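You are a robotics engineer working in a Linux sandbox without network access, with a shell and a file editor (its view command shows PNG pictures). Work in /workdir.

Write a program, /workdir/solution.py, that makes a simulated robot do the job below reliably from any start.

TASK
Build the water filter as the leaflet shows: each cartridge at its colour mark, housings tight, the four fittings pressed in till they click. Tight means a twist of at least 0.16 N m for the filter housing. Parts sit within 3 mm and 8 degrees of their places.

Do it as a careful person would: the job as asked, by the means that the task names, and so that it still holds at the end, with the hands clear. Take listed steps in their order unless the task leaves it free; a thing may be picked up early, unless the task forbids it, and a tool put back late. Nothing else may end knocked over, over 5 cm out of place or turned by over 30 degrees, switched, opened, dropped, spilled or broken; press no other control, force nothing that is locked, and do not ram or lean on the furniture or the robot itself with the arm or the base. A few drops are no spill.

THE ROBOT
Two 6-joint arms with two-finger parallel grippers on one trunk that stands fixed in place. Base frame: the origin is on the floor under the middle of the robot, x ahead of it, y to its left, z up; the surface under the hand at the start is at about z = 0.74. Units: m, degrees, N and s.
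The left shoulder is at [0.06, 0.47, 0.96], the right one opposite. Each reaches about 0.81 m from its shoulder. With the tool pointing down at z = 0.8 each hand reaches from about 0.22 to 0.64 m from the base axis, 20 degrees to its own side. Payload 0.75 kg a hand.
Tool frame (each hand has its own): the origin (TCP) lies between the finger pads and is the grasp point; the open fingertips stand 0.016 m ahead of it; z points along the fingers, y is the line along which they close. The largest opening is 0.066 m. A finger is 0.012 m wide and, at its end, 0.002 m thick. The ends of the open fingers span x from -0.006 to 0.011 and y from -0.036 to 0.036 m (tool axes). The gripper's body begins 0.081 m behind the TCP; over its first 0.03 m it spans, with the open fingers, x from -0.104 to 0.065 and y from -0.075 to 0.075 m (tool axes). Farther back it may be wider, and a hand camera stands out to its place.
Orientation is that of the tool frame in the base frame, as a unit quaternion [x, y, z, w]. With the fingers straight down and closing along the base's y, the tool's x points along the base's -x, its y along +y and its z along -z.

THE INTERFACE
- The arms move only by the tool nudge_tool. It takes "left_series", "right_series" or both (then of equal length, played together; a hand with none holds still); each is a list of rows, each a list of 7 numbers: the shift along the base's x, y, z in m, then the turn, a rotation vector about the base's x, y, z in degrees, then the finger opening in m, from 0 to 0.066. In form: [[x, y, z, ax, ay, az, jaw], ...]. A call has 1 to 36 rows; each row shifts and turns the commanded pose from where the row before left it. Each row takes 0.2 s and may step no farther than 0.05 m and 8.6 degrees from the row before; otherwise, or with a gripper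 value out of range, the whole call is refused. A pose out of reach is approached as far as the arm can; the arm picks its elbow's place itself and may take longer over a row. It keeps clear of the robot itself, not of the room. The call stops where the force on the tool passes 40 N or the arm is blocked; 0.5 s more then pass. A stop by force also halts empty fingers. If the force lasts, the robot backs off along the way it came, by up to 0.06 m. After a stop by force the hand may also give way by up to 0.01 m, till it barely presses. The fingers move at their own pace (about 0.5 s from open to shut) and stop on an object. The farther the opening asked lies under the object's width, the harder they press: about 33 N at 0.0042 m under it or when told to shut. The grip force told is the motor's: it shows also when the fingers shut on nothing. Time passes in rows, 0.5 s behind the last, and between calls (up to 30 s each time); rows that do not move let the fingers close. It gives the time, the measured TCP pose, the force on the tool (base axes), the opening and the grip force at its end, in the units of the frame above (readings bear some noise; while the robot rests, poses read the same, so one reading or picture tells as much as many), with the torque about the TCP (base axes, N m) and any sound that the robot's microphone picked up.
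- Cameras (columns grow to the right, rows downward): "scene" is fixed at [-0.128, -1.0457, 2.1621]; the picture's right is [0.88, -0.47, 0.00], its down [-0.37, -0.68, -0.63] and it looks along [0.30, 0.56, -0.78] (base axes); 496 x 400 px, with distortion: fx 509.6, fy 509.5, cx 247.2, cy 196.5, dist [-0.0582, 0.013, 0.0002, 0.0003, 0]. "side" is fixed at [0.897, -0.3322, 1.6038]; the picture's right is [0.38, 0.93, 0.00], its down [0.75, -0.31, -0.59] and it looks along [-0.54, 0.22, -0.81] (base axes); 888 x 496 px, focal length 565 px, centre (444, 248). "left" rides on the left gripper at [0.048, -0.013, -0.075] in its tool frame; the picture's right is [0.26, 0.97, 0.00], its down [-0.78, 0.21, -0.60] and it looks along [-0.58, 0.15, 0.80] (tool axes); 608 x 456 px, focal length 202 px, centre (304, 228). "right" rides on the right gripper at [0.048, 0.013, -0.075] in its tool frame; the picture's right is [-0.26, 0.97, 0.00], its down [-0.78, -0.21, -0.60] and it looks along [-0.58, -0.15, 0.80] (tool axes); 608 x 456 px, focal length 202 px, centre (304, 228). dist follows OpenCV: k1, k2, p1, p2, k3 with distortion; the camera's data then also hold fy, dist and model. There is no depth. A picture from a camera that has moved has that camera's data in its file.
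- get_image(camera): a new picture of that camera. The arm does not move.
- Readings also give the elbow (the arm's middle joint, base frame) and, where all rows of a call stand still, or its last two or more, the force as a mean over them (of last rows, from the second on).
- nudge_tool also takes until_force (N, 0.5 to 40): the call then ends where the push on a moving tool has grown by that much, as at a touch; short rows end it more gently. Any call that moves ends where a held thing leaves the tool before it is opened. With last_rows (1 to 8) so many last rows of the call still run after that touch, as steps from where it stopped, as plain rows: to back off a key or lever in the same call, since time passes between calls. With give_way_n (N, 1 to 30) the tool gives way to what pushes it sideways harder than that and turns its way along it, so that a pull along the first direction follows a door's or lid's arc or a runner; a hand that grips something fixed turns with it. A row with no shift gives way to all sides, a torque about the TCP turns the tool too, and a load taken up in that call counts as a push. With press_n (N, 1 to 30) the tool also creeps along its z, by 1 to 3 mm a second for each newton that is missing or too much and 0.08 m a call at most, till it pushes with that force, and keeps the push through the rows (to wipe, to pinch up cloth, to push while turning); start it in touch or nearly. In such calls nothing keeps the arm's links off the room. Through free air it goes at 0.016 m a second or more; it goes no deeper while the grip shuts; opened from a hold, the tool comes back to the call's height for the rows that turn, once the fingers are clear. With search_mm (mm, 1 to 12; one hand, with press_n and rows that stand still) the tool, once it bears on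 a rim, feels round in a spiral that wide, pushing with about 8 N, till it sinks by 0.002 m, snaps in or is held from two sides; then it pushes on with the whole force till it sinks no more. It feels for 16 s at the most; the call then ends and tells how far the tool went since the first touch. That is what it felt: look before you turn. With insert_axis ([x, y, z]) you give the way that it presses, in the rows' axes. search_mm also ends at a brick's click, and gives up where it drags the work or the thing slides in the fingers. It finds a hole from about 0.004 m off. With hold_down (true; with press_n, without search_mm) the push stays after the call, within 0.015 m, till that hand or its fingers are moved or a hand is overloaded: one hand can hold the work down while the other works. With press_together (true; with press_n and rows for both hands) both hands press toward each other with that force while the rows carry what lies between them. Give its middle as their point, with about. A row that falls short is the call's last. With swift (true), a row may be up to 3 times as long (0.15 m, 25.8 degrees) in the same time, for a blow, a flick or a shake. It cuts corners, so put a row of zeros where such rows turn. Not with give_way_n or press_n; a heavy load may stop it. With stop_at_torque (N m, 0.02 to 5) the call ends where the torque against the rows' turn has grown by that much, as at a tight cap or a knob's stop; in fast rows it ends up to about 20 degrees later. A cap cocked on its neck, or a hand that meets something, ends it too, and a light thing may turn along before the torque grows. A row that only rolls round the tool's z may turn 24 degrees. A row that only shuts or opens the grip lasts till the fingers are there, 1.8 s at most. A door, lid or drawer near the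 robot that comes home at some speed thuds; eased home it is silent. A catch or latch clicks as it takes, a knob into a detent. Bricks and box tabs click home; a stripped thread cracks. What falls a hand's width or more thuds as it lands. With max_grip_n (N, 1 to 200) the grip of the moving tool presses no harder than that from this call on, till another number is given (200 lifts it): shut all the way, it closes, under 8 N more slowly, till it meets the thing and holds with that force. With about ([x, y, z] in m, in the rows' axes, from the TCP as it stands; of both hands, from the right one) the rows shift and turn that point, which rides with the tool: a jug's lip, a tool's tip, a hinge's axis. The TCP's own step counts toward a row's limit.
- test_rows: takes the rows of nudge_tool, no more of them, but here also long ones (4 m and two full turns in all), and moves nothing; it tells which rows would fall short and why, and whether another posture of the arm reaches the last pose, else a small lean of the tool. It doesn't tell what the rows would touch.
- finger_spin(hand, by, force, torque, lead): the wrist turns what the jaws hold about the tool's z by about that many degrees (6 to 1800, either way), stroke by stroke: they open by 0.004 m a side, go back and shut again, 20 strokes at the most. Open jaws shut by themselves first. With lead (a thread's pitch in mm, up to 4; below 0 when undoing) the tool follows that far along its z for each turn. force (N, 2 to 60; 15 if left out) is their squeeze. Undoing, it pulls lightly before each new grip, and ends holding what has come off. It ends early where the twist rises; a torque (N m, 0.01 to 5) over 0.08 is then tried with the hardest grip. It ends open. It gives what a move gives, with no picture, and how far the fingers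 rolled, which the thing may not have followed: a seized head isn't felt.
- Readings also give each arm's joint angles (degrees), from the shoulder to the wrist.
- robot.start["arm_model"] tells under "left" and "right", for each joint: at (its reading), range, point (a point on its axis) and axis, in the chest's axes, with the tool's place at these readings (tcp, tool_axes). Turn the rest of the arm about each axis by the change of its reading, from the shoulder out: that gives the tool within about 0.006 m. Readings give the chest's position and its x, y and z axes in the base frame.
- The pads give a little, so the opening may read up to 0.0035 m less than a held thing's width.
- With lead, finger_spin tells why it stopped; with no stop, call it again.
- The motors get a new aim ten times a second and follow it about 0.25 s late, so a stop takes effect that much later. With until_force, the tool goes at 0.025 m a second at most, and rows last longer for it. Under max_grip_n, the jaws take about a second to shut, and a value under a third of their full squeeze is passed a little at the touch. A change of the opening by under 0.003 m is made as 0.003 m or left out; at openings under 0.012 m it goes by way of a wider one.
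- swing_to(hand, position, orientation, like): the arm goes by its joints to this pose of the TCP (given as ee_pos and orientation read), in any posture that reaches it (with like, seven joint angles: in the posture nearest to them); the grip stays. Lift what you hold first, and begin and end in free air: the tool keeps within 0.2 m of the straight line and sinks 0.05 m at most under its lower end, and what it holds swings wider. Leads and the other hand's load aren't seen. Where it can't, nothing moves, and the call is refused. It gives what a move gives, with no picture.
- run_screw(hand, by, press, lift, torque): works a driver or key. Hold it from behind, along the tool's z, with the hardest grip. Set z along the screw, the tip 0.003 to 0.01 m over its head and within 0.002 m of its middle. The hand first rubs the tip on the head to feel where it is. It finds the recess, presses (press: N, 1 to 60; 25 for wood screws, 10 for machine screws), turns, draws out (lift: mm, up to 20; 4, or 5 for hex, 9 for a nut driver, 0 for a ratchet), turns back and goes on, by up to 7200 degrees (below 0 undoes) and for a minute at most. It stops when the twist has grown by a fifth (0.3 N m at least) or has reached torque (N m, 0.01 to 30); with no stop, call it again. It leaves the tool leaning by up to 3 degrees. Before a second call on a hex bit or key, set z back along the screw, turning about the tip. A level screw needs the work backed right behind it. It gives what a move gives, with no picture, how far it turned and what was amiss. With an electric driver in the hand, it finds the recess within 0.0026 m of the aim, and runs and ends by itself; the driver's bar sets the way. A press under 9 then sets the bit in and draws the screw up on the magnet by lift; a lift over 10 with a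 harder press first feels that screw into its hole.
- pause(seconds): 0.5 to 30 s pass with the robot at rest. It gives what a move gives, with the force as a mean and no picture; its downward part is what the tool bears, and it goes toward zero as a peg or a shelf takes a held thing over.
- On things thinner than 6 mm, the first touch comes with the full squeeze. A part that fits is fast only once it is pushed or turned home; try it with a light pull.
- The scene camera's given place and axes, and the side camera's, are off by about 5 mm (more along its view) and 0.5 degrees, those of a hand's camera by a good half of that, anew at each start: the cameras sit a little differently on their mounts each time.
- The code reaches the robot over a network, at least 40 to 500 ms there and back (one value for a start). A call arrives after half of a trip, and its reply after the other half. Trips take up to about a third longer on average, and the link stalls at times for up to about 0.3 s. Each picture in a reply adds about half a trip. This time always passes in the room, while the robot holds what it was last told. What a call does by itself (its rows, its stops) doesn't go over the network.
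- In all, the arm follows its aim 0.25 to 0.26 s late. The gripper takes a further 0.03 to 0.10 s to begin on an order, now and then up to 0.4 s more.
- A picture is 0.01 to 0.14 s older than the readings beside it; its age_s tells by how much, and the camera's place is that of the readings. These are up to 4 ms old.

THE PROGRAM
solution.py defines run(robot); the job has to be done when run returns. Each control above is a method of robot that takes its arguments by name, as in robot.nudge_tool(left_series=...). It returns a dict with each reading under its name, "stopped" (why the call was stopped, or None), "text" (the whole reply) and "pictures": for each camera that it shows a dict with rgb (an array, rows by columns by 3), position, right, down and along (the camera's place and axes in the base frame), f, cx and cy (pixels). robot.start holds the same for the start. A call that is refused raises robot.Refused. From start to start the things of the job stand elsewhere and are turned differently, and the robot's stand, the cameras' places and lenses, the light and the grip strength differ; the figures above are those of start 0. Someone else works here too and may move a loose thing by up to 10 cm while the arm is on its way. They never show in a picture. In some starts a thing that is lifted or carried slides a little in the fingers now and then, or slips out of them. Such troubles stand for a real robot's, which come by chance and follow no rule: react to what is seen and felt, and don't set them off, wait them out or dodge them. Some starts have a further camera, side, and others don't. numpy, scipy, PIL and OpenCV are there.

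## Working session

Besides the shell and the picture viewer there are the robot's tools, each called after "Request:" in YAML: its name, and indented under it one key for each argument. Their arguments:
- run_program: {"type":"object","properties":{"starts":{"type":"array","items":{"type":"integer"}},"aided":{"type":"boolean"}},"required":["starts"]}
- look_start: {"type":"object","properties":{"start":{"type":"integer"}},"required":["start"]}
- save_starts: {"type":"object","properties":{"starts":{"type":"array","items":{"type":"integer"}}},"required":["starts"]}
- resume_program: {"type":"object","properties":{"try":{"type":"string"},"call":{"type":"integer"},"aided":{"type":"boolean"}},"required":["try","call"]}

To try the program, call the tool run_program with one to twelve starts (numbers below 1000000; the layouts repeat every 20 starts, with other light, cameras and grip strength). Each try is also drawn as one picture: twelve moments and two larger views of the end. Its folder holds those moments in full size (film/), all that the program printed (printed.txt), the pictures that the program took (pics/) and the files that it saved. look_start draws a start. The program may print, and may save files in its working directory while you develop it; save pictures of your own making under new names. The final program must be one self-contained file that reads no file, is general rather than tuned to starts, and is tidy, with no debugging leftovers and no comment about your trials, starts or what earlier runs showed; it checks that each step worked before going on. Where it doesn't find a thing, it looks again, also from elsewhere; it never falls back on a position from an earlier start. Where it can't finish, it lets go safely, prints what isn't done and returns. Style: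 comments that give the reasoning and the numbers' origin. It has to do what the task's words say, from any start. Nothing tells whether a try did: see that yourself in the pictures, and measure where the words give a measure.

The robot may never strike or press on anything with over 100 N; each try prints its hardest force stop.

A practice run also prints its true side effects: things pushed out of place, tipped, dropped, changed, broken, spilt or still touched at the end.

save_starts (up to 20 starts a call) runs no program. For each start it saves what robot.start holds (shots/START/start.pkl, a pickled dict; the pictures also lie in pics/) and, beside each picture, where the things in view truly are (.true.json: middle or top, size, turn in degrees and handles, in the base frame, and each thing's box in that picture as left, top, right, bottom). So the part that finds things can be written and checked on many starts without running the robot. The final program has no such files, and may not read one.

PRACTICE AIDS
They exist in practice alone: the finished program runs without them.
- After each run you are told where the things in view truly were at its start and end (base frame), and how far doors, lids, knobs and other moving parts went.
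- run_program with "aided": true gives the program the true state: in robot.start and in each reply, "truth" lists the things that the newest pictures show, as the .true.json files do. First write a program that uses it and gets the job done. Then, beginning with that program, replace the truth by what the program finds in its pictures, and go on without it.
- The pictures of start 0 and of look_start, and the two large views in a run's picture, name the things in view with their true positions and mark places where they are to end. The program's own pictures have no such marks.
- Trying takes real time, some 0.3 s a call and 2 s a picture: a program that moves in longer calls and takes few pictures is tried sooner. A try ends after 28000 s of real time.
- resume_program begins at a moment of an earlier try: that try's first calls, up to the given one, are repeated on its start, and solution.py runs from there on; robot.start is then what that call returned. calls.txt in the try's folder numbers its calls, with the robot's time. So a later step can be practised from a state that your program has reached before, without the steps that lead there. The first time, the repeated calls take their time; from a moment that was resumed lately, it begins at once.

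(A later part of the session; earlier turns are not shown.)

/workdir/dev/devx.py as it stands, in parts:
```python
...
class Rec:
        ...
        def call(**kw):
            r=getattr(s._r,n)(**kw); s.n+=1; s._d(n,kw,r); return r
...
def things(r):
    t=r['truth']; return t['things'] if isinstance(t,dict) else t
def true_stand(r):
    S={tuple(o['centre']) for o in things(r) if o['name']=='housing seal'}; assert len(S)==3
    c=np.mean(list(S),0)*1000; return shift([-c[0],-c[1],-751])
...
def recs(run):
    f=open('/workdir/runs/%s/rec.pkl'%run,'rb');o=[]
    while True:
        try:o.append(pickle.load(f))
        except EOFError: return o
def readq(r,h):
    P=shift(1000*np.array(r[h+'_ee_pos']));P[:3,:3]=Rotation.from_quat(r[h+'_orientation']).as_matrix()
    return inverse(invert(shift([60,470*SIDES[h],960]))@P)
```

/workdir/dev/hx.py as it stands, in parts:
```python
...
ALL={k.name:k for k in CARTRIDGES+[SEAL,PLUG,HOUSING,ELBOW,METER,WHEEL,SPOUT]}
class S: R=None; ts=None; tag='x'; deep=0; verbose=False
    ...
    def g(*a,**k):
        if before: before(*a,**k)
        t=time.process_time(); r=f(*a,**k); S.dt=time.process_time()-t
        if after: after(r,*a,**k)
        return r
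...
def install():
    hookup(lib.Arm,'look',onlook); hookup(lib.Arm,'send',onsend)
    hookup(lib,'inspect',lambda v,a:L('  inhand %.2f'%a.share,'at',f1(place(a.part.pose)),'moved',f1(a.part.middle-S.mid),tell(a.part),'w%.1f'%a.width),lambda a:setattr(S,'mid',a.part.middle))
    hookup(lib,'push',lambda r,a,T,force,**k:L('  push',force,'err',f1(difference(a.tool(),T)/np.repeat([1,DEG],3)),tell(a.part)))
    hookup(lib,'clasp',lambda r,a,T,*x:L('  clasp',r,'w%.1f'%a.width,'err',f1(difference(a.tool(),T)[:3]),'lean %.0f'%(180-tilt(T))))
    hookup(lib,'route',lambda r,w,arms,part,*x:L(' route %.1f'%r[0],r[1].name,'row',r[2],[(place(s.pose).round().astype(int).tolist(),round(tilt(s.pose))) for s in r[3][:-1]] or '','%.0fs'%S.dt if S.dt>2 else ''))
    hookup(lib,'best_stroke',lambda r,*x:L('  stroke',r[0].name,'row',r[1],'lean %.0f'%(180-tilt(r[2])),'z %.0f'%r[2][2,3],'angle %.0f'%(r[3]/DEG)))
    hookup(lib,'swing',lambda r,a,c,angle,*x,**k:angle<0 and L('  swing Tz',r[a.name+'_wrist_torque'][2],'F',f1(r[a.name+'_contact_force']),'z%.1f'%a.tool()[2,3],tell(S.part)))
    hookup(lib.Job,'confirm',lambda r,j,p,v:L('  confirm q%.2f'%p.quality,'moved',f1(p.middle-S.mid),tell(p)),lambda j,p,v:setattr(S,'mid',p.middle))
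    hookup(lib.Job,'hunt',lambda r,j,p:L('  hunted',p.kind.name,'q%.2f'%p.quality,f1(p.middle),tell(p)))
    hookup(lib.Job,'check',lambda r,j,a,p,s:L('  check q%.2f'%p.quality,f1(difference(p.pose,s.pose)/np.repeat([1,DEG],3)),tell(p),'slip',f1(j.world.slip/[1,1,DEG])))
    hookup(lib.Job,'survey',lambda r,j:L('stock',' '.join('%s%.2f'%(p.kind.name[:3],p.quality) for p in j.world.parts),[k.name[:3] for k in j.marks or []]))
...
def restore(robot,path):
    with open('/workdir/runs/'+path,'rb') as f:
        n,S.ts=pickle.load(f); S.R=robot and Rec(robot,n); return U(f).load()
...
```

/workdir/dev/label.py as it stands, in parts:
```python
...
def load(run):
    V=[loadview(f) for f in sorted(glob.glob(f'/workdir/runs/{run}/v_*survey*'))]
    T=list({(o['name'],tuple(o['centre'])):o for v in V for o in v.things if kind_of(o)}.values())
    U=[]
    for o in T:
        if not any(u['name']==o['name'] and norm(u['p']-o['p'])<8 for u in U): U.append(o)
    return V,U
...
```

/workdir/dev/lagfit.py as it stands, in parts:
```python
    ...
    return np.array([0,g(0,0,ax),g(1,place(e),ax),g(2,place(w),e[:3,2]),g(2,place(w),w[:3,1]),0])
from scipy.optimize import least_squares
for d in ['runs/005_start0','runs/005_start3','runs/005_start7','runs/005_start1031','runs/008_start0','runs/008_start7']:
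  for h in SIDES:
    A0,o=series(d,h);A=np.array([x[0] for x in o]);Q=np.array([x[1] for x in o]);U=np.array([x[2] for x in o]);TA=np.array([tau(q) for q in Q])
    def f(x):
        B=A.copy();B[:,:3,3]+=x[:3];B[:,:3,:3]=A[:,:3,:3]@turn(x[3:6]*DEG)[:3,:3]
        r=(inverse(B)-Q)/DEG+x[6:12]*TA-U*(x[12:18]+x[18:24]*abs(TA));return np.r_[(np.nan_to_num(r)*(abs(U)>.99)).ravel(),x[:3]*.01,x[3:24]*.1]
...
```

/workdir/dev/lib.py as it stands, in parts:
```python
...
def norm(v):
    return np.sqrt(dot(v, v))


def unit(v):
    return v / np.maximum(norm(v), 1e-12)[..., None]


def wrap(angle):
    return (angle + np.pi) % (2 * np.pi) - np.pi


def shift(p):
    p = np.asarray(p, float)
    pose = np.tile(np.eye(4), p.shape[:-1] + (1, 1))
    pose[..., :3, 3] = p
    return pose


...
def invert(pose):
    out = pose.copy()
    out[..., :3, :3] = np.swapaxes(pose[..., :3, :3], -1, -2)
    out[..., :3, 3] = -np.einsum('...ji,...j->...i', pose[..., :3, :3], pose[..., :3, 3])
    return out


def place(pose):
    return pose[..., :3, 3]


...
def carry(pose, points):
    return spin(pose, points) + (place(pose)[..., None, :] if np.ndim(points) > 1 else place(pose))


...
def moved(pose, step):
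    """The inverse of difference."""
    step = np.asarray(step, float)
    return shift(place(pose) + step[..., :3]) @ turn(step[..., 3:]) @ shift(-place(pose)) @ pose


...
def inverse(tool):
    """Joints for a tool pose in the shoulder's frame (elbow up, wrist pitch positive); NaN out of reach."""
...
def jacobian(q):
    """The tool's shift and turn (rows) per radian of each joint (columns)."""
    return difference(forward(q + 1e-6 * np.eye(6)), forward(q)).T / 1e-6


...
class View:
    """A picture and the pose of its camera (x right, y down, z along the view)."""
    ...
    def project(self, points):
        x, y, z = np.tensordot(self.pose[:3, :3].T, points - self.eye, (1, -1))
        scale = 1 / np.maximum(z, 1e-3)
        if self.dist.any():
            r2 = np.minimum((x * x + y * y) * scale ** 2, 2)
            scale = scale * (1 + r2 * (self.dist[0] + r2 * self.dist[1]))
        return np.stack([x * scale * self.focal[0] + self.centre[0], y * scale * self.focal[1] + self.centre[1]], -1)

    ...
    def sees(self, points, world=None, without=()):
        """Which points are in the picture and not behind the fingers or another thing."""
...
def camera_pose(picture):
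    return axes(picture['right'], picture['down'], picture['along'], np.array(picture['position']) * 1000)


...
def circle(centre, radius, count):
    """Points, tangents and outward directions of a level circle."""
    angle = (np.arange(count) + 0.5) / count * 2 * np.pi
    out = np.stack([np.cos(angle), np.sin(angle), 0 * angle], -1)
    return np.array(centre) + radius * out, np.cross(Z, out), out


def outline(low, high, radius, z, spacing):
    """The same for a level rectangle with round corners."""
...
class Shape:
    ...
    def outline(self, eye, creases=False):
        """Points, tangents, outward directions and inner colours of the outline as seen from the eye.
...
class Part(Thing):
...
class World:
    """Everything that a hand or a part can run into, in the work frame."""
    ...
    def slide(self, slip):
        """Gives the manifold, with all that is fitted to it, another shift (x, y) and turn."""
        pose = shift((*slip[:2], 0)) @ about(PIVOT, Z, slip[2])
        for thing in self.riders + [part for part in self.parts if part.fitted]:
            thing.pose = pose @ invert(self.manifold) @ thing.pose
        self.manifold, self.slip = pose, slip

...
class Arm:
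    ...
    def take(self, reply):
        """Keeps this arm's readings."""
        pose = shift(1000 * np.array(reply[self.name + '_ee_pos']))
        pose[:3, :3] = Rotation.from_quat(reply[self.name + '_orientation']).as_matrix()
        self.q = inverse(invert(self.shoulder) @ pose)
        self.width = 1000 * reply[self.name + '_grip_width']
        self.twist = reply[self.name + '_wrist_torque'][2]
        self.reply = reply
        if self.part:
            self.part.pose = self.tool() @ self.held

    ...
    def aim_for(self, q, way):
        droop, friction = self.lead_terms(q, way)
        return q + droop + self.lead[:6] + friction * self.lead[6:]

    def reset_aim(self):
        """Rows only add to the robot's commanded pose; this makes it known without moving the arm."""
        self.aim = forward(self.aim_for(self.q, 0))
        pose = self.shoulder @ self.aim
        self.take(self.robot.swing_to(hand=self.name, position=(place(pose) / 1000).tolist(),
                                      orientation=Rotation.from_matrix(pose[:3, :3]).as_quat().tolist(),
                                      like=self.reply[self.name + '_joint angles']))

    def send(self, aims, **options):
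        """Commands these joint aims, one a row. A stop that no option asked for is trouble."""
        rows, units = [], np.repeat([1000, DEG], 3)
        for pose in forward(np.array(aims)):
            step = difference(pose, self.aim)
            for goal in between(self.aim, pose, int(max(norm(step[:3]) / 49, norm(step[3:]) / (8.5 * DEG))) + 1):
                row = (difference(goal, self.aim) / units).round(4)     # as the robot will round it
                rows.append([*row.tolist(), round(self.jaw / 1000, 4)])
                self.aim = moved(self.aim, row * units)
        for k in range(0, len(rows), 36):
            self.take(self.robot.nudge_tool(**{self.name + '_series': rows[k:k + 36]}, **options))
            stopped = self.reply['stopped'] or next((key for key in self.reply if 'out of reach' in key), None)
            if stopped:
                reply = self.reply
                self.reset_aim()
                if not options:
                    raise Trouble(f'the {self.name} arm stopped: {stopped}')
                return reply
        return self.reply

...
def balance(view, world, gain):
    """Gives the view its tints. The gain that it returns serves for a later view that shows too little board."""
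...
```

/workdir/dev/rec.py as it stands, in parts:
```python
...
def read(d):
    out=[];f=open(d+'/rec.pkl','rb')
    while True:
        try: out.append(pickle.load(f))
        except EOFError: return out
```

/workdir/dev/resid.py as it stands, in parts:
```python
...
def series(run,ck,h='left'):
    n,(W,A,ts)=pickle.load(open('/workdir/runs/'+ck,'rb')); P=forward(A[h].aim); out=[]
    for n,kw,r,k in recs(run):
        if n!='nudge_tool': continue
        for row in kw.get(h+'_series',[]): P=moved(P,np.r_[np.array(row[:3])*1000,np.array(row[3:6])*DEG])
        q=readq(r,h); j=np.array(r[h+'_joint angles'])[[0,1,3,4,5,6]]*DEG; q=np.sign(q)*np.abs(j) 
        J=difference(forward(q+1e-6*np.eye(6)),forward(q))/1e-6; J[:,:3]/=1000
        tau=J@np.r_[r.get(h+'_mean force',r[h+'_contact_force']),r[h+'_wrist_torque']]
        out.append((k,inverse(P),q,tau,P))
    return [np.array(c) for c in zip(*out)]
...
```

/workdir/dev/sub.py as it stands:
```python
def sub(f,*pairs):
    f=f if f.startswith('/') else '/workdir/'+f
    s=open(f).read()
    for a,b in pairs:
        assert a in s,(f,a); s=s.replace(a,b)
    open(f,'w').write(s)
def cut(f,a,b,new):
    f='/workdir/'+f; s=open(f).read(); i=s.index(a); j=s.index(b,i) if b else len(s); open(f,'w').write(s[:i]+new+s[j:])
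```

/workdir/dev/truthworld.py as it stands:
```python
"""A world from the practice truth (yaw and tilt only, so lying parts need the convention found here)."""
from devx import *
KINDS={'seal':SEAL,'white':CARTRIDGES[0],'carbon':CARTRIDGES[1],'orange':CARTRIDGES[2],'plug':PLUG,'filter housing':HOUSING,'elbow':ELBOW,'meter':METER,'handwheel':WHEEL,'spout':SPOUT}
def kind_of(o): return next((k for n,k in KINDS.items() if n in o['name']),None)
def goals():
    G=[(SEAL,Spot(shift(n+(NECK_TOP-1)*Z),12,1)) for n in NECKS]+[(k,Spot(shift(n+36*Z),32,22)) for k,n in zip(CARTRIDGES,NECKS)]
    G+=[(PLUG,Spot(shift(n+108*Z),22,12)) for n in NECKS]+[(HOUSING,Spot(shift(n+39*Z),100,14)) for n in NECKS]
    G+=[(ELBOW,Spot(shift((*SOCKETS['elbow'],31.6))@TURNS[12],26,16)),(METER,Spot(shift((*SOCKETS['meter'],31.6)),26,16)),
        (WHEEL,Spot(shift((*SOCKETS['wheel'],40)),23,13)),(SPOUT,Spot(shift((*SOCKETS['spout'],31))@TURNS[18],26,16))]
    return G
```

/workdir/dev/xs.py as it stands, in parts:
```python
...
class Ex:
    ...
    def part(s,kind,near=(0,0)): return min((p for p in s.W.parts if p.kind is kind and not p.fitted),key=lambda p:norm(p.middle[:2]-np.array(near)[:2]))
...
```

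View /workdir/runs/028_start0/film.png

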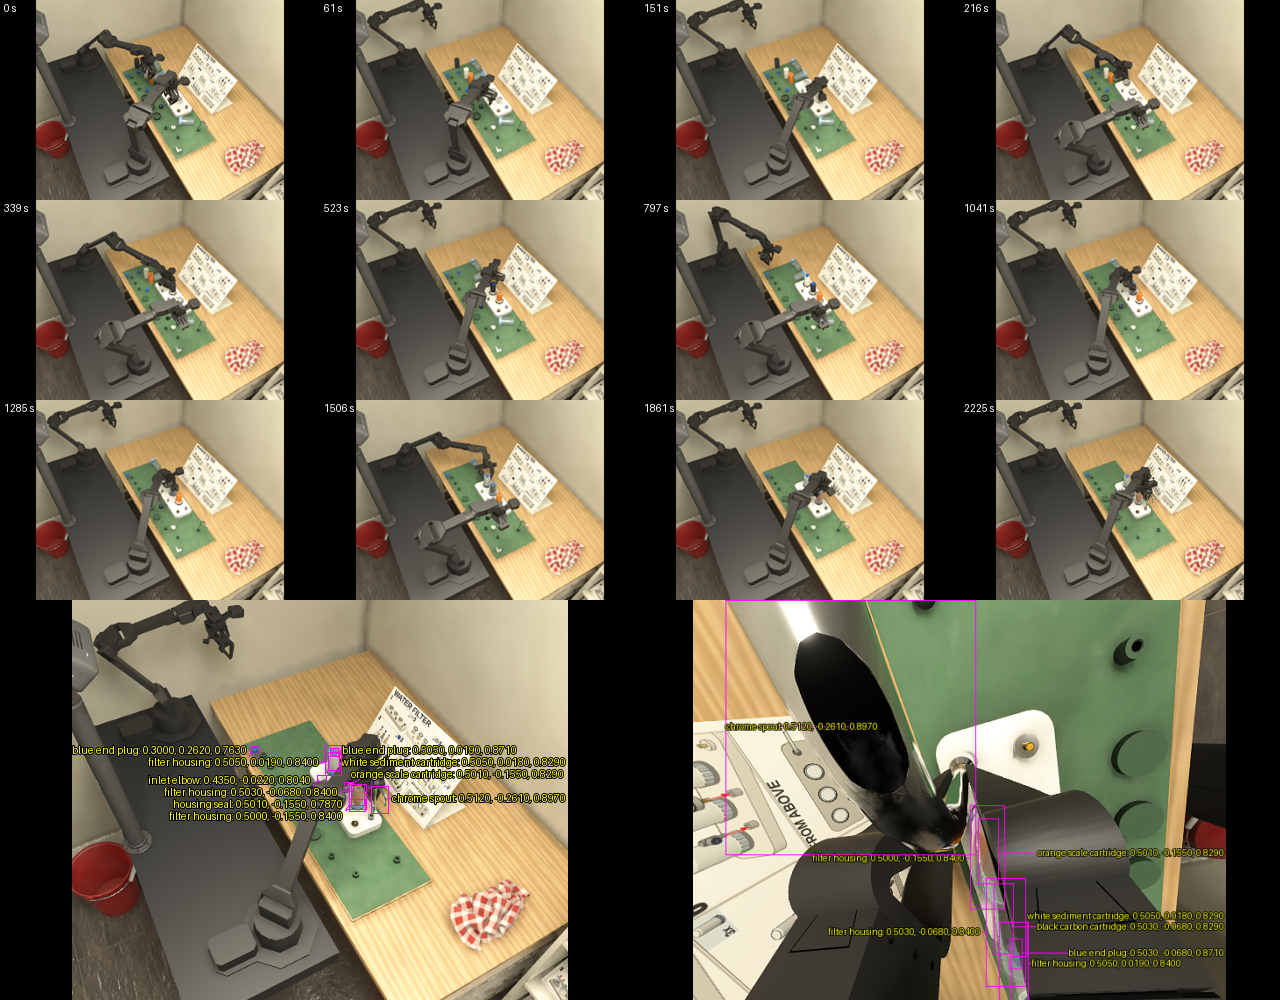

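```bash
cd /workdir && f() { cut -c1-140 runs/028_start$1/log.txt | awk "/STEP $2 /{p=1} /STEP $3 /{p=0} p{print}" | grep -vE "clasp True w5|route|CHECKP" | sed 's/; the commanded.*//'; }; f 7 0 1 | tail -7; f 14 2 3 | tail -9; f 7 7 8 | tail -9; echo; f 7 9 12 | grep -E "STEP|swing|stroke|STOP|push"; f 7 13 15
```

```text
#48 t135   inhand 0.48 at [189.7 29.2 67.1] moved [-0.6 1.5 -0.5] T-B[-0.3 -1.0 -0.1] t4/6 w3.9
#51 t140   inhand 0.56 at [192.1 26.2 60.3] moved [-0.4 0.1 0.1] T-B[0.9 -0.6 -0.3] t12/7 w3.9
#57 t150   push 0 err [0.3 -1.3 1.5 -0.4 -0.3 0.1] T-B[0.5 -1.3 0.2] t12/8
#58 t152   push 0 err [1.0 -0.0 -0.0 -0.3 -0.2 -0.1] T-B[0.4 -1.3 0.3] t12/8
#59 t156   push 0 err [1.1 -0.4 3.2 -0.3 -0.2 -0.1] T-B[0.8 -0.8 -0.2] t9/0
#60 t156   inhand 0.56 at [190.0 27.5 53.3] moved [0.3 0.1 0.2] T-B[0.5 -0.9 -0.3] t9/2 w3.7
#64 t161   check q0.79 [-0.0 -0.5 14.7 -13.8 -1.2 -0.0] T-B[0.3 -1.7 1.4] t15/14 slip [0.1 0.0 0.1]
#102 t216   inhand 0.42 at [4.4 1.2 38.3] moved [2.5 0.9 2.1] T-B[-2.7 -0.0 -0.3] t5/7 w3.4
#104 t220   inhand 0.46 at [192.2 -63.2 67.1] moved [-0.3 -0.5 -1.2] T-B[-2.7 -0.1 1.9] t2/2 w3.4
#109 t228   inhand 0.41 at [189.3 -61.6 57.6] moved [0.0 -0.1 -0.4] T-B[-2.3 -0.6 2.4] t10/8 w3.4
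#116 t239   push 0 err [-0.4 0.9 0.2 -0.1 0.1 0.0] T-B[-1.4 -0.5 3.6] t7/8
#117 t241   push 0 err [2.8 -1.0 0.8 0.1 -0.0 -0.4] T-B[-1.4 -0.8 3.6] t7/8
#118 t244   push 0 err [2.1 -1.3 1.4 0.1 -0.2 -0.1] T-B[-2.2 -0.3 2.8] t1/0
#119 t244   LOW share 0.49
#119 t244   inhand 0.44 at [191.3 -60.8 52.1] moved [0.5 0.4 0.9] T-B[-2.7 -0.7 1.9] t1/2 w3.4
#123 t249   check q0.68 [-0.7 1.9 11.2 1.4 4.5 0.6] T-B[-2.4 -0.9 4.8] t23/5 slip [-0.0 -0.1 0.0]
#226 t448   inhand 0.65 at [260.6 216.7 15.8] moved [-1.0 0.4 -0.5] T-B[0.7 -0.2 1.2] t0/1 w24.6
#228 t453   inhand 0.32 at [192.4 114.5 121.4] moved [4.7 -1.4 -8.1] T-B[-5.2 0.6 9.1] t4/17 w24.6
#230 t456   inhand 0.44 at [188.1 115.0 127.9] moved [-0.1 -0.1 -0.5] T-B[-7.6 1.7 7.2] t10/4 w24.6
#237 t468   push 2 err [0.2 0.5 2.1 0.1 0.0 0.0] T-B[-7.4 2.2 8.3] t11/4
#238 t468   inhand 0.49 at [189.1 115.4 112.7] moved [0.0 -0.1 -0.1] T-B[-7.4 2.2 8.3] t11/4 w24.6
#239 t471   push 1 err [1.3 -0.4 6.1 -0.1 -0.1 0.2] T-B[-7.5 2.0 8.3] t11/4
#240 t473   push 3 err [1.5 -0.6 5.9 -0.3 -0.4 0.1] T-B[-7.9 2.2 7.5] t11/3
#241 t475   push 6 err [1.3 -0.4 5.9 -0.3 -0.7 -0.2] T-B[-7.8 2.1 7.5] t11/3
#245 t480   check q0.93 [1.2 -0.8 8.4 0.2 4.5 -0.3] T-B[1.7 -0.6 -0.9] t29/8 slip [0.2 0.0 -0.0]

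#286 t564 STEP 9 housing [189.8 224.6 49.0] tilt 0
#306 t607   push 2 err [0.3 0.6 0.5 0.3 0.3 0.1] T-B[-0.0 -0.7 -0.5] t0/0
#308 t610   push 1 err [-0.0 0.8 1.3 0.4 0.4 0.4] T-B[0.1 -0.7 -1.4] t0/1
#309 t612   push 3 err [-0.0 0.9 1.3 0.2 0.1 0.4] T-B[0.2 -0.8 -1.4] t0/0
#310 t613   push 6 err [0.1 0.9 1.2 0.1 0.2 0.1] T-B[0.0 -0.8 -1.2] t0/0
#314 t619   stroke left row 32 lean 3 z 96 angle 210
#320 t645   swing Tz 0.06 F [-3.5 1.4 -0.4] z92.0 T-B[-1.4 1.3 0.3] t0/3
#328 t678   swing Tz 0.07 F [-2.7 1.7 3.8] z93.0 T-B[-1.4 1.3 -1.7] t0/3
#336 t712   swing Tz 0.03 F [-1.2 0.3 3.4] z88.6 T-B[-1.4 1.3 -3.7] t0/3
#344 t744   swing Tz 0.07 F [-2.6 1.2 2.4] z89.1 T-B[-1.4 1.3 -5.7] t0/3
#355 t779   swing Tz 0.06 F [0.0 -1.4 5.4] z85.2 T-B[-1.4 1.3 -6.7] t0/3
#364 t805   sent l 63 {'stop_at_torque': 0.25}  STOP stopped in row 20 (left hand): the torque grew by the amount asked
#364 t805   swing Tz -0.19 F [-2.6 2.4 -0.3] z87.1 T-B[-1.4 1.3 -7.7] t0/3
#370 t812 STEP 10 housing [190.3 324.8 48.9] tilt 0
#389 t850   push 2 err [0.1 -1.1 -0.0 -0.1 -0.1 -0.1] T-B[-0.1 -0.3 0.1] t0/0
#391 t852   push 1 err [-0.2 -0.9 0.6 0.1 0.2 0.1] T-B[0.2 -0.6 -0.6] t0/0
#395 t857   stroke left row 69 lean 3 z 116 angle 210
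#401 t888   swing Tz 0.03 F [7.1 -4.2 -0.9] z113.5 T-B[-1.3 0.8 2.5] t0/3
#410 t923   swing Tz 0.03 F [1.6 -2.6 1.9] z111.7 T-B[-2.3 0.8 1.5] t0/3
#419 t943   sent l 63 {'stop_at_torque': 0.25}  STOP stopped in row 3 (left hand): the torque grew by the amount asked
#419 t943   swing Tz -0.09 F [2.6 -0.8 3.4] z113.9 T-B[-1.3 0.8 1.5] t0/3
#425 t950 STEP 11 housing [150.7 -234.7 27.6] tilt 92
#437 t979   push 1 err [-0.1 -1.2 0.5 -0.4 0.4 0.1] T-B[-0.3 1.4 -0.8] t91/91
#460 t1030   push 2 err [0.0 0.3 0.6 -0.3 -0.0 0.1] T-B[0.3 0.9 -0.6] t0/0
#462 t1033   push 1 err [0.2 0.2 0.7 -0.3 -0.1 0.5] T-B[0.1 0.9 0.3] t0/0
#466 t1038   stroke left row 67 lean 29 z 123 angle 120
#473 t1065   swing Tz -0.04 F [0.9 0.6 4.1] z119.7 T-B[0.6 0.7 -1.1] t0/1
#485 t1095   swing Tz 0.09 F [-7.9 5.8 2.0] z120.2 T-B[0.6 0.7 -2.1] t0/1
#493 t1119   swing Tz 0.09 F [-8.3 5.9 1.7] z120.6 T-B[0.6 0.7 -3.1] t0/1
#500 t1142   swing Tz 0.09 F [-7.1 4.8 2.9] z117.1 T-B[0.6 0.7 -4.1] t0/1
#507 t1163   swing Tz 0.11 F [-5.7 4.6 1.5] z118.5 T-B[0.6 0.7 -5.1] t0/1
#515 t1183   sent l 42 {'stop_at_torque': 0.25}  STOP stopped in row 17 (left hand): the torque grew by the amount asked
#515 t1183   swing Tz -0.1 F [-1.9 2.2 -2.7] z113.0 T-B[-1.4 1.7 -5.1] t0/1
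#521 t1190 STEP 13 meter [52.7 -325.5 18.2] tilt 0
#524 t1200   confirm q0.82 moved [0.5 -0.4 0.0] T-B[0.2 0.4 -0.2] t0/0 y96/-172
#527 t1206   clasp True w30.4 err [-1.0 -0.2 -0.5] lean 30
#529 t1208   inhand 0.36 at [56.0 -322.7 31.8] moved [0.6 0.2 2.5] T-B[-0.9 -0.6 -2.7] t0/6 y96/-177 w30.4
#531 t1216   inhand 0.49 at [127.7 -13.9 55.7] moved [0.3 0.2 -1.2] T-B[1.9 1.2 -0.7] t7/1 y-87/5 w30.4
#542 t1236   push 2 err [1.7 1.8 9.5 0.8 -0.5 -0.4] T-B[2.1 1.3 -1.3] t7/1 y-93/-1
#544 t1238   inhand 0.52 at [128.5 -15.7 48.9] moved [0.3 0.3 -0.6] T-B[1.9 1.0 0.1] t6/1 y-93/-2 w30.6
#551 t1251   push 2 err [1.1 0.9 8.7 0.4 -0.3 -0.3] T-B[1.7 0.9 -0.4] t6/0 y-92/-1
#559 t1265   push 2 err [1.9 1.6 8.9 0.9 -0.0 -0.6] T-B[1.0 1.2 -0.7] t5/1 y-92/-1
#567 t1278   push 2 err [2.0 1.4 8.8 0.7 -0.4 -0.5] T-B[1.0 0.3 -0.6] t5/1 y-92/-1
#575 t1291   push 2 err [-0.7 -0.4 -1.5 -0.3 0.3 -0.4] T-B[1.1 0.7 -0.1] t4/0 y-92/-1
#576 t1291   inhand 0.49 at [126.0 -14.9 38.5] moved [0.2 0.6 0.4] T-B[0.9 0.1 -0.5] t4/3 y-92/0 w30.6
#577 t1294   push 6 err [-0.4 0.4 2.4 0.7 0.9 -0.8] T-B[0.6 0.1 -1.1] t1/1 y-94/-2
#578 t1296   sent r 7   {'heard': 'snap'}
#578 t1296   push 12 err [-0.1 -0.2 1.3 1.0 1.8 -1.3] T-B[0.5 -0.4 -0.9] t0/2 y-95/-2
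#579 t1298   push 12 err [-0.8 -0.6 0.9 1.2 1.6 -0.9] T-B[1.2 -0.1 -0.5] t0/2 y-94/-2
#583 t1303   check q0.12 [-0.7 -0.0 -0.3 -0.3 0.9 -0.3] T-B[0.6 -0.6 0.7] t0/1 y-95/-1 slip [-1.7 0.9 -0.7]
#583 t1303 STEP 14 spout [190.3 -339.6 70.9] tilt 4
#586 t1313   confirm q0.68 moved [54.1 9.6 -8.9] T-B[-50.9 -10.4 9.1] t4/0 y-84/-151
#588 t1319   confirm q0.86 moved [-37.2 -5.9 9.1] T-B[-13.7 -4.5 -0.0] t4/3 y-84/-56
#590 t1329   confirm q0.48 moved [0.0 0.0 0.0] T-B[-13.7 -4.5 -0.0] t4/3 y-84/-56
#592 t1336   clasp True w8.5 err [-0.4 0.6 0.5] lean 47
#594 t1338   inhand 0.26 at [188.5 -305.3 27.2] moved [3.6 3.5 0.7] T-B[-6.5 -3.0 1.8] t4/4 y-74/-54 w8.5
#596 t1345   inhand 0.37 at [197.0 -135.2 54.7] moved [2.4 1.3 0.1] T-B[-10.1 1.7 0.6] t4/4 y-111/-91 w8.5
#604 t1359   push 2 err [-0.5 -0.9 -1.4 0.2 1.0 -0.4] T-B[-8.1 1.5 -3.4] t1/1 y-108/-91
#605 t1359   inhand 0.26 at [195.8 -132.9 36.7] moved [1.0 0.0 -1.0] T-B[-9.1 1.5 -2.3] t1/3 y-107/-90 w8.5
#607 t1362   inhand 0.30 at [197.8 -131.9 42.4] moved [0.1 -0.3 -1.4] T-B[-8.8 0.7 -1.5] t2/0 y-108/-91 w8.5
#614 t1374   push 2 err [0.0 -0.6 -0.8 0.3 1.1 -0.2] T-B[-8.5 0.9 -2.8] t2/1 y-105/-91
#615 t1374   inhand 0.28 at [195.5 -132.3 37.3] moved [0.2 0.2 -0.8] T-B[-8.7 0.7 -2.0] t2/3 y-105/-91 w8.5
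#623 t1389   push 2 err [-1.0 0.3 -0.6 0.6 0.9 -0.5] T-B[-8.8 -0.1 -3.0] t3/1 y-104/-91
#624 t1389   inhand 0.27 at [197.2 -132.8 36.9] moved [1.6 0.7 -0.9] T-B[-10.4 -0.8 -2.0] t3/2 y-104/-90 w8.5
#625 t1392   push 6 err [2.2 -1.5 4.1 1.4 1.4 -1.2] T-B[-9.7 0.4 -1.2] t2/2 y-105/-92
#626 t1394   push 12 err [2.8 -4.3 3.1 3.3 3.2 -3.0] T-B[-8.7 0.8 -0.1] t3/5 y-104/-94
#627 t1397   sent r 10   {'heard': 'snap'}
#627 t1397   push 17 err [-4.0 -3.7 -8.2 4.0 5.2 -3.5] T-B[-1.0 0.0 10.9] t3/7 y-104/-94
#629 t1399 TROUBLE the right arm stopped: stopped in row 3 (right hand): the held thing left the tool
```

```bash
cd /workdir && f() { cut -c1-120 runs/028_start$1/log.txt | awk "/STEP $2 /{p=1} /STEP $3 /{p=0} p{print}" | grep -vE "clasp True w5|CHECKP" | sed 's/; the commanded.*//'; }; f 14 8 9 | grep -vE "LOW|push [136]" | head -40;  f 14 9 11 | grep -E "STEP|swing|stroke|STOP|route" | cut -d' ' -f2- | awk '/swing/{n++; if(n%2==0&&$0!~/Tz 0.[23]/)next} {print}'; f 0 10 12 | grep -E "swing"| cut -d' ' -f2- 
```

```text
#247 t458 STEP 8 plug [83.9 342.6 12.0] tilt 0
#247 t458  route 8.4 left row 39  
#249 t465   confirm q0.70 moved [0.2 0.1 -0.1] T-B[0.3 -0.2 0.1] t0/0
#251 t469   clasp True w24.3 err [0.3 -0.2 -1.4] lean 45
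#253 t471   inhand 0.38 at [84.8 342.1 27.2] moved [0.1 0.0 -0.9] T-B[-0.3 0.1 0.8] t0/1 w24.3
#253 t471  route 14.3 left row 12 [([0, 321, 0], 0)] 
#256 t481   inhand 0.67 at [0.1 320.4 23.3] moved [-0.0 -1.0 -0.2] T-B[0.4 0.2 0.7] t1/0 w24.3
#261 t490   push 2 err [-0.2 0.2 -0.4 -0.5 0.1 0.2] T-B[-0.3 0.4 1.0] t2/0
#262 t490   inhand 0.67 at [-0.3 321.1 1.8] moved [-0.1 0.1 -0.2] T-B[-0.2 0.4 1.2] t2/0 w24.3
#266 t496  route 8.6 left row 39  
#269 t505   confirm q0.55 moved [0.0 0.0 0.0] T-B[-0.3 0.2 -0.3] t0/0
#271 t508   clasp True w24.7 err [0.9 0.3 0.3] lean 45
#273 t511   inhand 0.36 at [1.0 318.6 27.6] moved [0.1 -1.3 -1.1] T-B[-0.5 0.8 1.5] t0/6 w24.3
#273 t511  route 14.3 left row 12 [([0, 321, 0], 0)] 
#276 t521   inhand 0.57 at [-0.1 318.3 22.4] moved [-0.6 -1.4 -0.4] T-B[0.5 -0.9 1.6] t6/1 w24.3
#280 t528   push 2 err [0.2 1.9 0.0 -0.0 -0.1 0.6] T-B[0.2 -1.4 1.6] t7/0
#281 t528   inhand 0.55 at [0.2 321.4 3.6] moved [-0.1 -1.0 1.2] T-B[0.3 -0.4 0.4] t7/3 w24.3
#287 t538  route 8.5 left row 39  
#290 t547   confirm q0.62 moved [-0.6 -0.7 -2.0] T-B[-0.0 0.2 0.4] t0/1
#293 t552   clasp True w24.7 err [0.8 0.8 0.6] lean 46
#295 t555   inhand 0.34 at [1.0 318.6 27.4] moved [-0.1 -0.9 -1.1] T-B[0.4 0.6 1.7] t0/6 w24.3
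#295 t555  route 5.5 left row 40  
#297 t561   inhand 0.56 at [188.1 -64.2 126.9] moved [-0.3 -1.9 -1.9] T-B[-0.2 2.1 3.2] t6/8 w24.3
#297 t561  route 14.3 left row 15 [([0, 321, 0], 0)] 
#299 t570   inhand 0.51 at [0.0 319.3 21.6] moved [-0.4 -0.8 -0.6] T-B[2.5 -1.8 4.4] t15/0 w24.3
#307 t582   push 2 err [0.2 0.4 2.4 0.0 -0.1 -0.2] T-B[2.2 -1.9 4.2] t14/0
#308 t582   inhand 0.51 at [1.3 320.3 4.4] moved [0.4 -0.8 -0.4] T-B[1.8 -1.1 4.6] t14/3 w24.3
#314 t592  route 8.5 left row 39  
#316 t598   confirm q0.74 moved [-34.1 11.3 -4.4] T-B[0.6 -0.1 0.0] t180/180
#316 t598  route 19.1 left row 51 [([143, 332, 13], 90)] 
#318 t602   confirm q0.67 moved [0.3 -0.5 -0.0] T-B[0.2 0.5 0.0] t180/180
#318 t602  route 19.2 left row 51 [([143, 332, 13], 90)] 
#320 t606   confirm q0.62 moved [-0.0 0.1 -0.0] T-B[0.2 0.4 0.0] t180/180
#322 t610   clasp True w24.3 err [1.7 -0.2 -0.6] lean 45
#324 t612   inhand 0.45 at [-34.5 331.4 51.8] moved [-0.1 -0.5 0.3] T-B[-0.1 -0.6 0.2] t180/179 w24.3
#324 t612  route 15.6 left row 27 [([143, 332, 13], 90)] 
#326 t620   inhand 0.36 at [141.7 331.2 39.9] moved [-0.2 -0.6 -0.1] T-B[-0.5 0.1 0.0] t89/90 w24.3
#331 t628  route 8.6 left row 30  
#333 t633   confirm q1.09 moved [0.4 0.5 -1.3] T-B[-0.9 0.4 1.2] t90/91
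#336 t638   clasp True w24.3 err [0.8 -0.8 -1.2] lean 2
t672 STEP 9 housing [152.7 217.6 27.4] tilt 92
t672  route 1.7 left row 29  
t692  route 0.8 left row 29  
t721   stroke left row 49 lean 30 z 109 angle 75
t746   swing Tz 0.06 F [-7.8 6.5 2.5] z108.8 T-B[-0.9 -0.3 1.2] t0/0
t785   swing Tz 0.07 F [-5.8 4.4 2.5] z111.1 T-B[-0.9 -0.3 -0.8] t0/0
t828   swing Tz 0.04 F [-8.2 4.8 2.1] z105.2 T-B[-0.9 -0.3 -1.8] t0/0
t875   swing Tz 0.09 F [-6.4 5.8 2.4] z100.1 T-B[-0.9 -0.3 -2.8] t0/0
t922   swing Tz 0.06 F [-7.4 5.4 1.1] z104.1 T-B[-0.9 -0.3 -3.8] t0/0
t970   swing Tz 0.08 F [-7.9 6.4 3.0] z104.7 T-B[-0.9 -0.3 -5.8] t0/0
t1015   swing Tz 0.04 F [-3.8 3.6 1.8] z100.7 T-B[-0.9 -0.3 -6.8] t0/0
t1048   swing Tz 0.03 F [-2.0 1.3 -0.2] z98.5 T-B[-0.9 -0.3 -7.8] t0/0
t1074   sent l 28 {'stop_at_torque': 0.25}  STOP stopped in row 15 (left hand): the torque grew by the amount asked
t1080 STEP 10 housing [273.8 276.3 23.2] tilt 82
t1080  route 1.7 left row 35  
t1097  route 0.8 left row 30  
t1233   stroke left row 84 lean 32 z 128 angle 135
t1253   swing Tz 0.11 F [-7.5 1.7 0.3] z122.5 T-B[0.4 1.9 3.5] t0/3
t1313   swing Tz 0.13 F [-7.1 3.5 0.6] z125.5 T-B[0.4 1.9 1.5] t0/3
t1378   swing Tz 0.06 F [-8.7 4.5 1.6] z119.2 T-B[0.4 1.9 -0.5] t0/3
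t1445   swing Tz 0.14 F [-3.7 0.4 -0.2] z117.4 T-B[1.4 0.9 -3.5] t0/3
t1478   swing Tz 0.22 F [-7.9 3.0 0.7] z114.6 T-B[-0.6 -0.1 -4.5] t0/3
t1512   swing Tz 0.2 F [-3.1 3.6 1.3] z117.2 T-B[1.4 -1.1 -4.5] t0/3
t1580   sent l 48 {'stop_at_torque': 0.25}  STOP stopped in row 26 (left hand): the held thing left the tool; the c
t1580   swing Tz -0.05 F [-3.2 2.1 2.6] z109.1 T-B[18.4 -3.1 -4.5] t0/3
t1380   swing Tz 0.1 F [-6.9 4.3 0.5] z119.7 T-B[-1.9 -0.4 0.3] t0/0
t1404   swing Tz 0.08 F [4.1 -3.3 3.7] z118.4 T-B[-1.9 -0.4 -0.7] t0/0
t1429   swing Tz 0.1 F [-8.2 4.1 -0.3] z117.3 T-B[-1.9 -0.4 -1.7] t0/0
t1454   swing Tz 0.09 F [-7.0 4.8 0.4] z116.7 T-B[-2.9 -0.4 -2.7] t0/0
t1481   swing Tz 0.1 F [-7.6 3.7 0.3] z115.2 T-B[-2.9 -0.4 -3.7] t0/0
t1508   swing Tz 0.08 F [-2.1 1.3 2.3] z111.6 T-B[-2.9 -0.4 -4.7] t0/0
t1532   swing Tz 0.11 F [-8.1 4.8 0.5] z113.2 T-B[-2.9 -0.4 -5.7] t0/0
t1558   swing Tz 0.1 F [-7.4 5.5 0.8] z112.5 T-B[-2.9 0.6 -6.7] t0/0
t1583   swing Tz 0.31 F [-9.4 6.9 0.6] z112.1 T-B[-2.9 0.6 -7.7] t0/0
t1823   swing Tz 0.07 F [7.7 4.0 -0.1] z119.7 T-B[0.7 -2.0 3.8] t0/2
t1861   swing Tz 0.05 F [8.1 5.3 -0.1] z120.1 T-B[0.7 -2.0 2.8] t0/2
t1894   swing Tz 0.07 F [4.0 1.7 0.4] z119.5 T-B[0.7 -2.0 0.8] t0/2
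t1928   swing Tz 0.04 F [6.3 4.6 -0.4] z117.7 T-B[0.7 -2.0 -1.2] t0/2
t1962   swing Tz 0.05 F [3.5 3.6 0.8] z116.0 T-B[0.7 -2.0 -3.2] t0/2
t1989   swing Tz -0.14 F [-1.9 -3.0 -0.8] z115.9 T-B[-2.3 -3.0 -3.2] t0/2
```

```bash
cd /workdir
python3 - <<'E'
import os,glob
for r in ('026_start10','026_start15','013_start3','027_start14'):
    v=sorted(glob.glob(f'/workdir/runs/{r}/v_*')); print(r,len(v),os.path.getmtime(v[-1])-os.path.getmtime(v[0]))
v=sorted(glob.glob('/workdir/runs/028_start0/v_*survey*'))[2:];print(os.path.getmtime(v[-1])-os.path.getmtime(v[0]))
E
cat > dev/stiff2.py <<'E'
from hx import *
rows=[]
for run in sys.argv[1:]:
    job=restore(None,run+'/ck_0.pkl'); A={a.name:a for a in job.arms}; aim={}
    for n,kw,r,k in recs(run):
        if n=='swing_to':
            P=shift(1000*np.array(kw['position'])); P[:3,:3]=Rotation.from_quat(kw['orientation']).as_matrix(); aim[kw['hand']]=invert(A[kw['hand']].shoulder)@P
        if n=='nudge_tool':
            h='left' if 'left_series' in kw else 'right'; a=A[h]
            for row in kw[h+'_series']: aim[h]=moved(aim[h],np.array(row[:6])*np.repeat([1000,DEG],3))
            if r['stopped']: continue
            q=readq(r,h); lag=wrap(inverse(aim[h])-a.aim_for(q,0)); F=np.array(r.get(h+'_mean force',r[h+'_contact_force'])); T=np.array(r[h+'_wrist_torque'])
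            rows.append((lag/DEG,-np.r_[F/1000,T]@jacobian(q),k,F[2]))
lag,tau=np.array([r[0] for r in rows]),np.array([r[1] for r in rows])
for j in range(6):
    big=np.argsort(-abs(lag[:,j]))[:25]; print(j,'k all %.2f'%(lag[:,j]@tau[:,j]/(lag[:,j]@lag[:,j])),'k big %.2f'%(lag[big,j]@tau[big,j]/(lag[big,j]@lag[big,j])),' '.join('%.1f:%.2f'%(lag[i,j],tau[i,j]) for i in big[:10]))
E
cd dev && python3 stiff2.py 028_start0 028_start7 028_start14; python3 - <<'E'
from hx import *
for run,a,b in (('028_start0',816,824),('028_start7',623,628)):
    for n,kw,r,k in recs(run):
        if a<=k<=b and n=='nudge_tool': print(k,[ (o['centre'],o['tilt'],o['yaw']) for o in things(r) if 'spout' in o['name']],r.get('right_mean force',r['right_contact_force']),r['right_wrist_torque'],r['right_grip_width'],r['right_finger_force'])
E
```

```text
026_start10 16 125.8426604270935
026_start15 16 119.11362028121948
013_start3 16 139.73625445365906
027_start14 12 429.78950810432434
117.70112800598145
0 k all 0.94 k big 1.13 1.8:1.99 1.8:1.67 1.7:2.64 1.7:3.18 -1.6:-1.62 1.4:1.49 1.2:1.32 1.2:2.06 1.1:1.45 1.1:0.99
1 k all 1.46 k big 4.25 4.8:18.69 3.7:15.87 3.7:15.02 3.7:15.58 3.7:15.79 3.7:15.92 3.7:15.83 3.7:15.77 3.7:15.97 3.6:15.57
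2 k all 1.51 k big 1.65 -2.8:-2.11 -2.7:-2.19 2.6:7.92 -2.6:-2.10 -2.4:-1.97 2.4:8.80 2.4:5.95 -2.3:-2.13 2.3:1.83 -2.3:-2.29
3 k all 0.41 k big 0.80 3.0:2.11 2.9:2.26 2.8:2.13 2.8:2.15 2.7:2.08 2.7:2.22 2.5:2.03 2.5:2.22 2.5:2.13 2.4:2.11
4 k all 0.43 k big 1.38 -3.1:-5.95 -3.0:-4.77 -2.9:-4.75 -2.9:-5.00 -2.9:-4.56 -2.9:-5.01 -2.8:-4.97 -2.8:-4.79 -2.8:-4.81 -2.7:-4.91
5 k all 0.11 k big 0.22 2.0:0.05 1.8:0.07 1.7:0.07 1.6:0.81 1.5:0.07 1.5:-0.01 1.5:0.77 1.4:0.06 1.4:0.01 1.4:0.76
816 [([0.511, -0.259, 0.862], 1, -93.0)] [2.3, 0.07, 1.67] [-0.04, -0.02, 0.07] 0.0087 34.0
818 [([0.511, -0.259, 0.857], 0, -94.0)] [-3.55, -4.23, 10.88] [0.08, -0.17, 0.09] 0.0087 33.4
819 [([0.511, -0.259, 0.857], 0, -94.0)] [4.18, 0.3, 15.09] [-0.11, -0.06, -0.11] 0.0087 33.3
820 [([0.511, -0.258, 0.857], 1, -94.0)] [2.26, -1.61, 19.58] [0.0, -0.2, -0.03] 0.0087 33.9
821 [([0.51, -0.259, 0.857], 0, -94.0)] [6.2, 0.11, 19.71] [-0.06, -0.28, -0.03] 0.0088 32.9
822 [([0.51, -0.259, 0.857], 0, -94.0)] [10.83, 2.18, 14.35] [-0.06, -0.27, -0.02] 0.0088 33.1
823 [([0.51, -0.259, 0.857], 0, -94.0)] [7.83, -0.09, 14.62] [-0.1, -0.3, -0.03] 0.0088 33.5
824 [([0.511, -0.259, 0.858], 0, -94.0)] [3.2, 1.8, 2.9] [0.0, -0.15, 0.07] 0.0088 33.3
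623 [([0.51, -0.052, 0.859], 3, -104.0)] [-0.49, 0.78, 3.52] [-0.02, 0.23, -0.02] 0.0085 33.5
625 [([0.512, -0.052, 0.857], 2, -105.0)] [2.89, 2.21, 10.53] [-0.13, 0.13, -0.03] 0.0087 32.9
626 [([0.512, -0.054, 0.856], 3, -104.0)] [4.89, 3.58, 17.05] [-0.06, 0.02, 0.04] 0.0087 33.1
627 [([0.512, -0.054, 0.855], 3, -104.0)] [5.47, 4.68, 17.98] [0.1, -0.16, 0.11] 0.0087 33.0
628 [([0.513, -0.051, 0.856], 0, -104.0)] [-0.1, 1.2, 1.4] [-0.04, 0.01, 0.03] 0.0 24.7
```

```bash
cd /workdir/dev && python3 - <<'E'
from sub import *
cut('dev/stiff2.py',"for j in range(6):",None,'''from scipy.optimize import least_squares
print(sys.argv[1],len(lag),end=' ')
for j in range(6):
    big=abs(tau[:,j])>(.9,7,3,.5,1.2,.15)[j]; r=np.abs(tau[big,j]/lag[big,j]); print('j%d %.2f(%.2f-%.2f n%d)'%(j,*np.percentile(r,[50,25,75]),len(r)) if len(r) else '-',end=' ')
print()
''')
sub('dev/stiff2.py',("if r['stopped']: continue","if r['stopped'] or h+'_mean force' not in r: continue"))
E
for r in 028_start0 028_start7 028_start14; do python3 stiff2.py $r; done
cat > /tmp/j5.py <<'E'
exec(open('/workdir/dev/stiff2.py').read().split('from scipy.optimize')[0])
for j in (3,5):
    o=np.argsort(lag[:,j]); print(j,' '.join('%.2f:%.2f'%(lag[i,j],tau[i,j]) for i in list(o[:12:2])+list(o[12:-40:60])+list(o[-40::3])))
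E
PYTHONPATH=. python3 /tmp/j5.py 028_start0 028_start7 028_start14
```

```text
028_start0 556 j0 3.97(1.88-11.30 n61) j1 4.16(4.03-4.81 n9) j2 3.48(3.18-3.99 n10) j3 1.26(1.12-1.47 n21) j4 5.44(2.92-10.82 n150) j5 0.56(0.34-0.65 n13) 
028_start7 436 j0 3.33(2.42-4.91 n15) j1 4.12(4.06-4.47 n3) j2 3.63(3.14-4.00 n11) j3 1.60(1.47-2.46 n7) j4 7.33(2.98-17.99 n72) j5 0.38(0.34-0.43 n4) 
028_start14 699 j0 3.50(1.83-5.63 n103) j1 4.33(4.26-4.40 n16) j2 4.68(4.39-5.16 n23) j3 0.95(0.86-1.40 n37) j4 4.07(2.66-9.49 n210) j5 0.59(0.40-0.75 n65) Traceback (most recent call last):
  File "/tmp/j5.py", line 1, in <module>
    exec(open('/workdir/dev/stiff2.py').read().split('from scipy.optimize')[0])
    ~~~~^^^^^^^^^^^^^^^^^^^^^^^^^^^^^^^^^^^^^^^^^^^^^^^^^^^^^^^^^^^^^^^^^^^^^^^
  File "<string>", line 1, in <module>
  File "/workdir/dev/hx.py", line 4, in <module>
    from devx import *
  File "/workdir/dev/devx.py", line 4, in <module>
    import lib
  File "/workdir/dev/lib.py", line 4, in <module>
    import cv2
ModuleNotFoundError: No module named 'cv2'
```

```bash
cd /workdir/dev && cat >> hx.py <<'E'
def shot(f):
    """A kept view with the world as it was believed: view, world, held part."""
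    tag,pose,tool,rgb,T,fingers,parts,held,slip,leaflet,gain=pickle.load(open(f,'rb'))
    v=View(dict(rgb=rgb,f=202.5,cx=304,cy=228),pose); v.tool,v.things,v.rgb,v.fingers,v.tag=tool,T,rgb,fingers,tag
    global W0
    if W0 is None: W0=World(true_stand(recs(f.split('/')[-2])[0][2]) if T else np.eye(4))
    W=W0; W.parts=[]; W.slide(slip); W.leaflet=leaflet
    for n,p,fitted in parts: W.parts.append(Part(ALL[n],p)); W.parts[-1].fitted=fitted
    balance(v,W,gain); return v,W,None if held is None else W.parts[held]
W0=None
def vfile(run,n): return glob.glob('/workdir/runs/%s/v_%04d_*'%(run,n))[0]
def crop(v,p,r,size=320,parts=()):
    d=norm(p-v.eye); z=unit(p-v.eye); x=unit(np.cross(v.pose[:3,1],z)); y=np.cross(z,x); g=np.linspace(-r,r,size)
    im=np.ascontiguousarray(cv2.remap(v.rgb,v.project(p+g[None,:,None]*x+g[:,None,None]*y).astype(np.float32),None,cv2.INTER_CUBIC)[...,::-1])
    for (shape,pose),c in zip(parts,((0,0,255),(0,255,0),(255,255,0))):
        Q=carry(pose,shape.outline(carry(invert(pose),v.eye))[0]); Q=Q[v.sees(Q)]
        for u in ((((Q-v.eye)*(d/dot(Q-v.eye,z))[...,None])@np.c_[x,y])/r+1)*(size-1)/2: cv2.circle(im,tuple(u.round().astype(int).tolist()),1,c,-1)
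    return im
def sheet(ims,cols=4,out='/tmp/p.png'):
    ims=list(ims); cols=min(cols,len(ims)); ims+=[0*ims[0]]*(-len(ims)%cols); cv2.imwrite(out,np.vstack([np.hstack(ims[k:k+cols]) for k in range(0,len(ims),cols)]))
E
cat > pk.py <<'E'
"""pk.py RUN:call[:kind] ... : crops round the held part (or the nearest of that kind), believed outline in red."""
from hx import *
ims=[]
for a in sys.argv[1:]:
    run,n,*k=a.split(':'); run=run.replace('s','_start'); v,W,p=shot(vfile(run,int(n)))
    if k and k[0]=='all': im=cv2.resize(v.rgb[...,::-1],(320,320),interpolation=cv2.INTER_AREA)
    else:
        if k: p=min((p for p in W.parts if p.kind.name.startswith(k[0])),key=lambda p:norm(p.middle-place(v.tool)))
        im=crop(v,p.middle,p.shape.radius*1.25+8,parts=[(p.shape,p.pose)])
    cv2.putText(im,a,(3,14),0,.5,(0,255,255)); ims.append(im)
sheet(ims)
E
python3 pk.py 028s0:251:plug 028s0:251:all 028s7:228 028s14:297 028s7:60 028s7:64:seal 028s14:119 028s14:123:seal 028s7:586:spout 028s7:590:spout 028s7:596 028s0:363:hous
```

```text
(no output)
```

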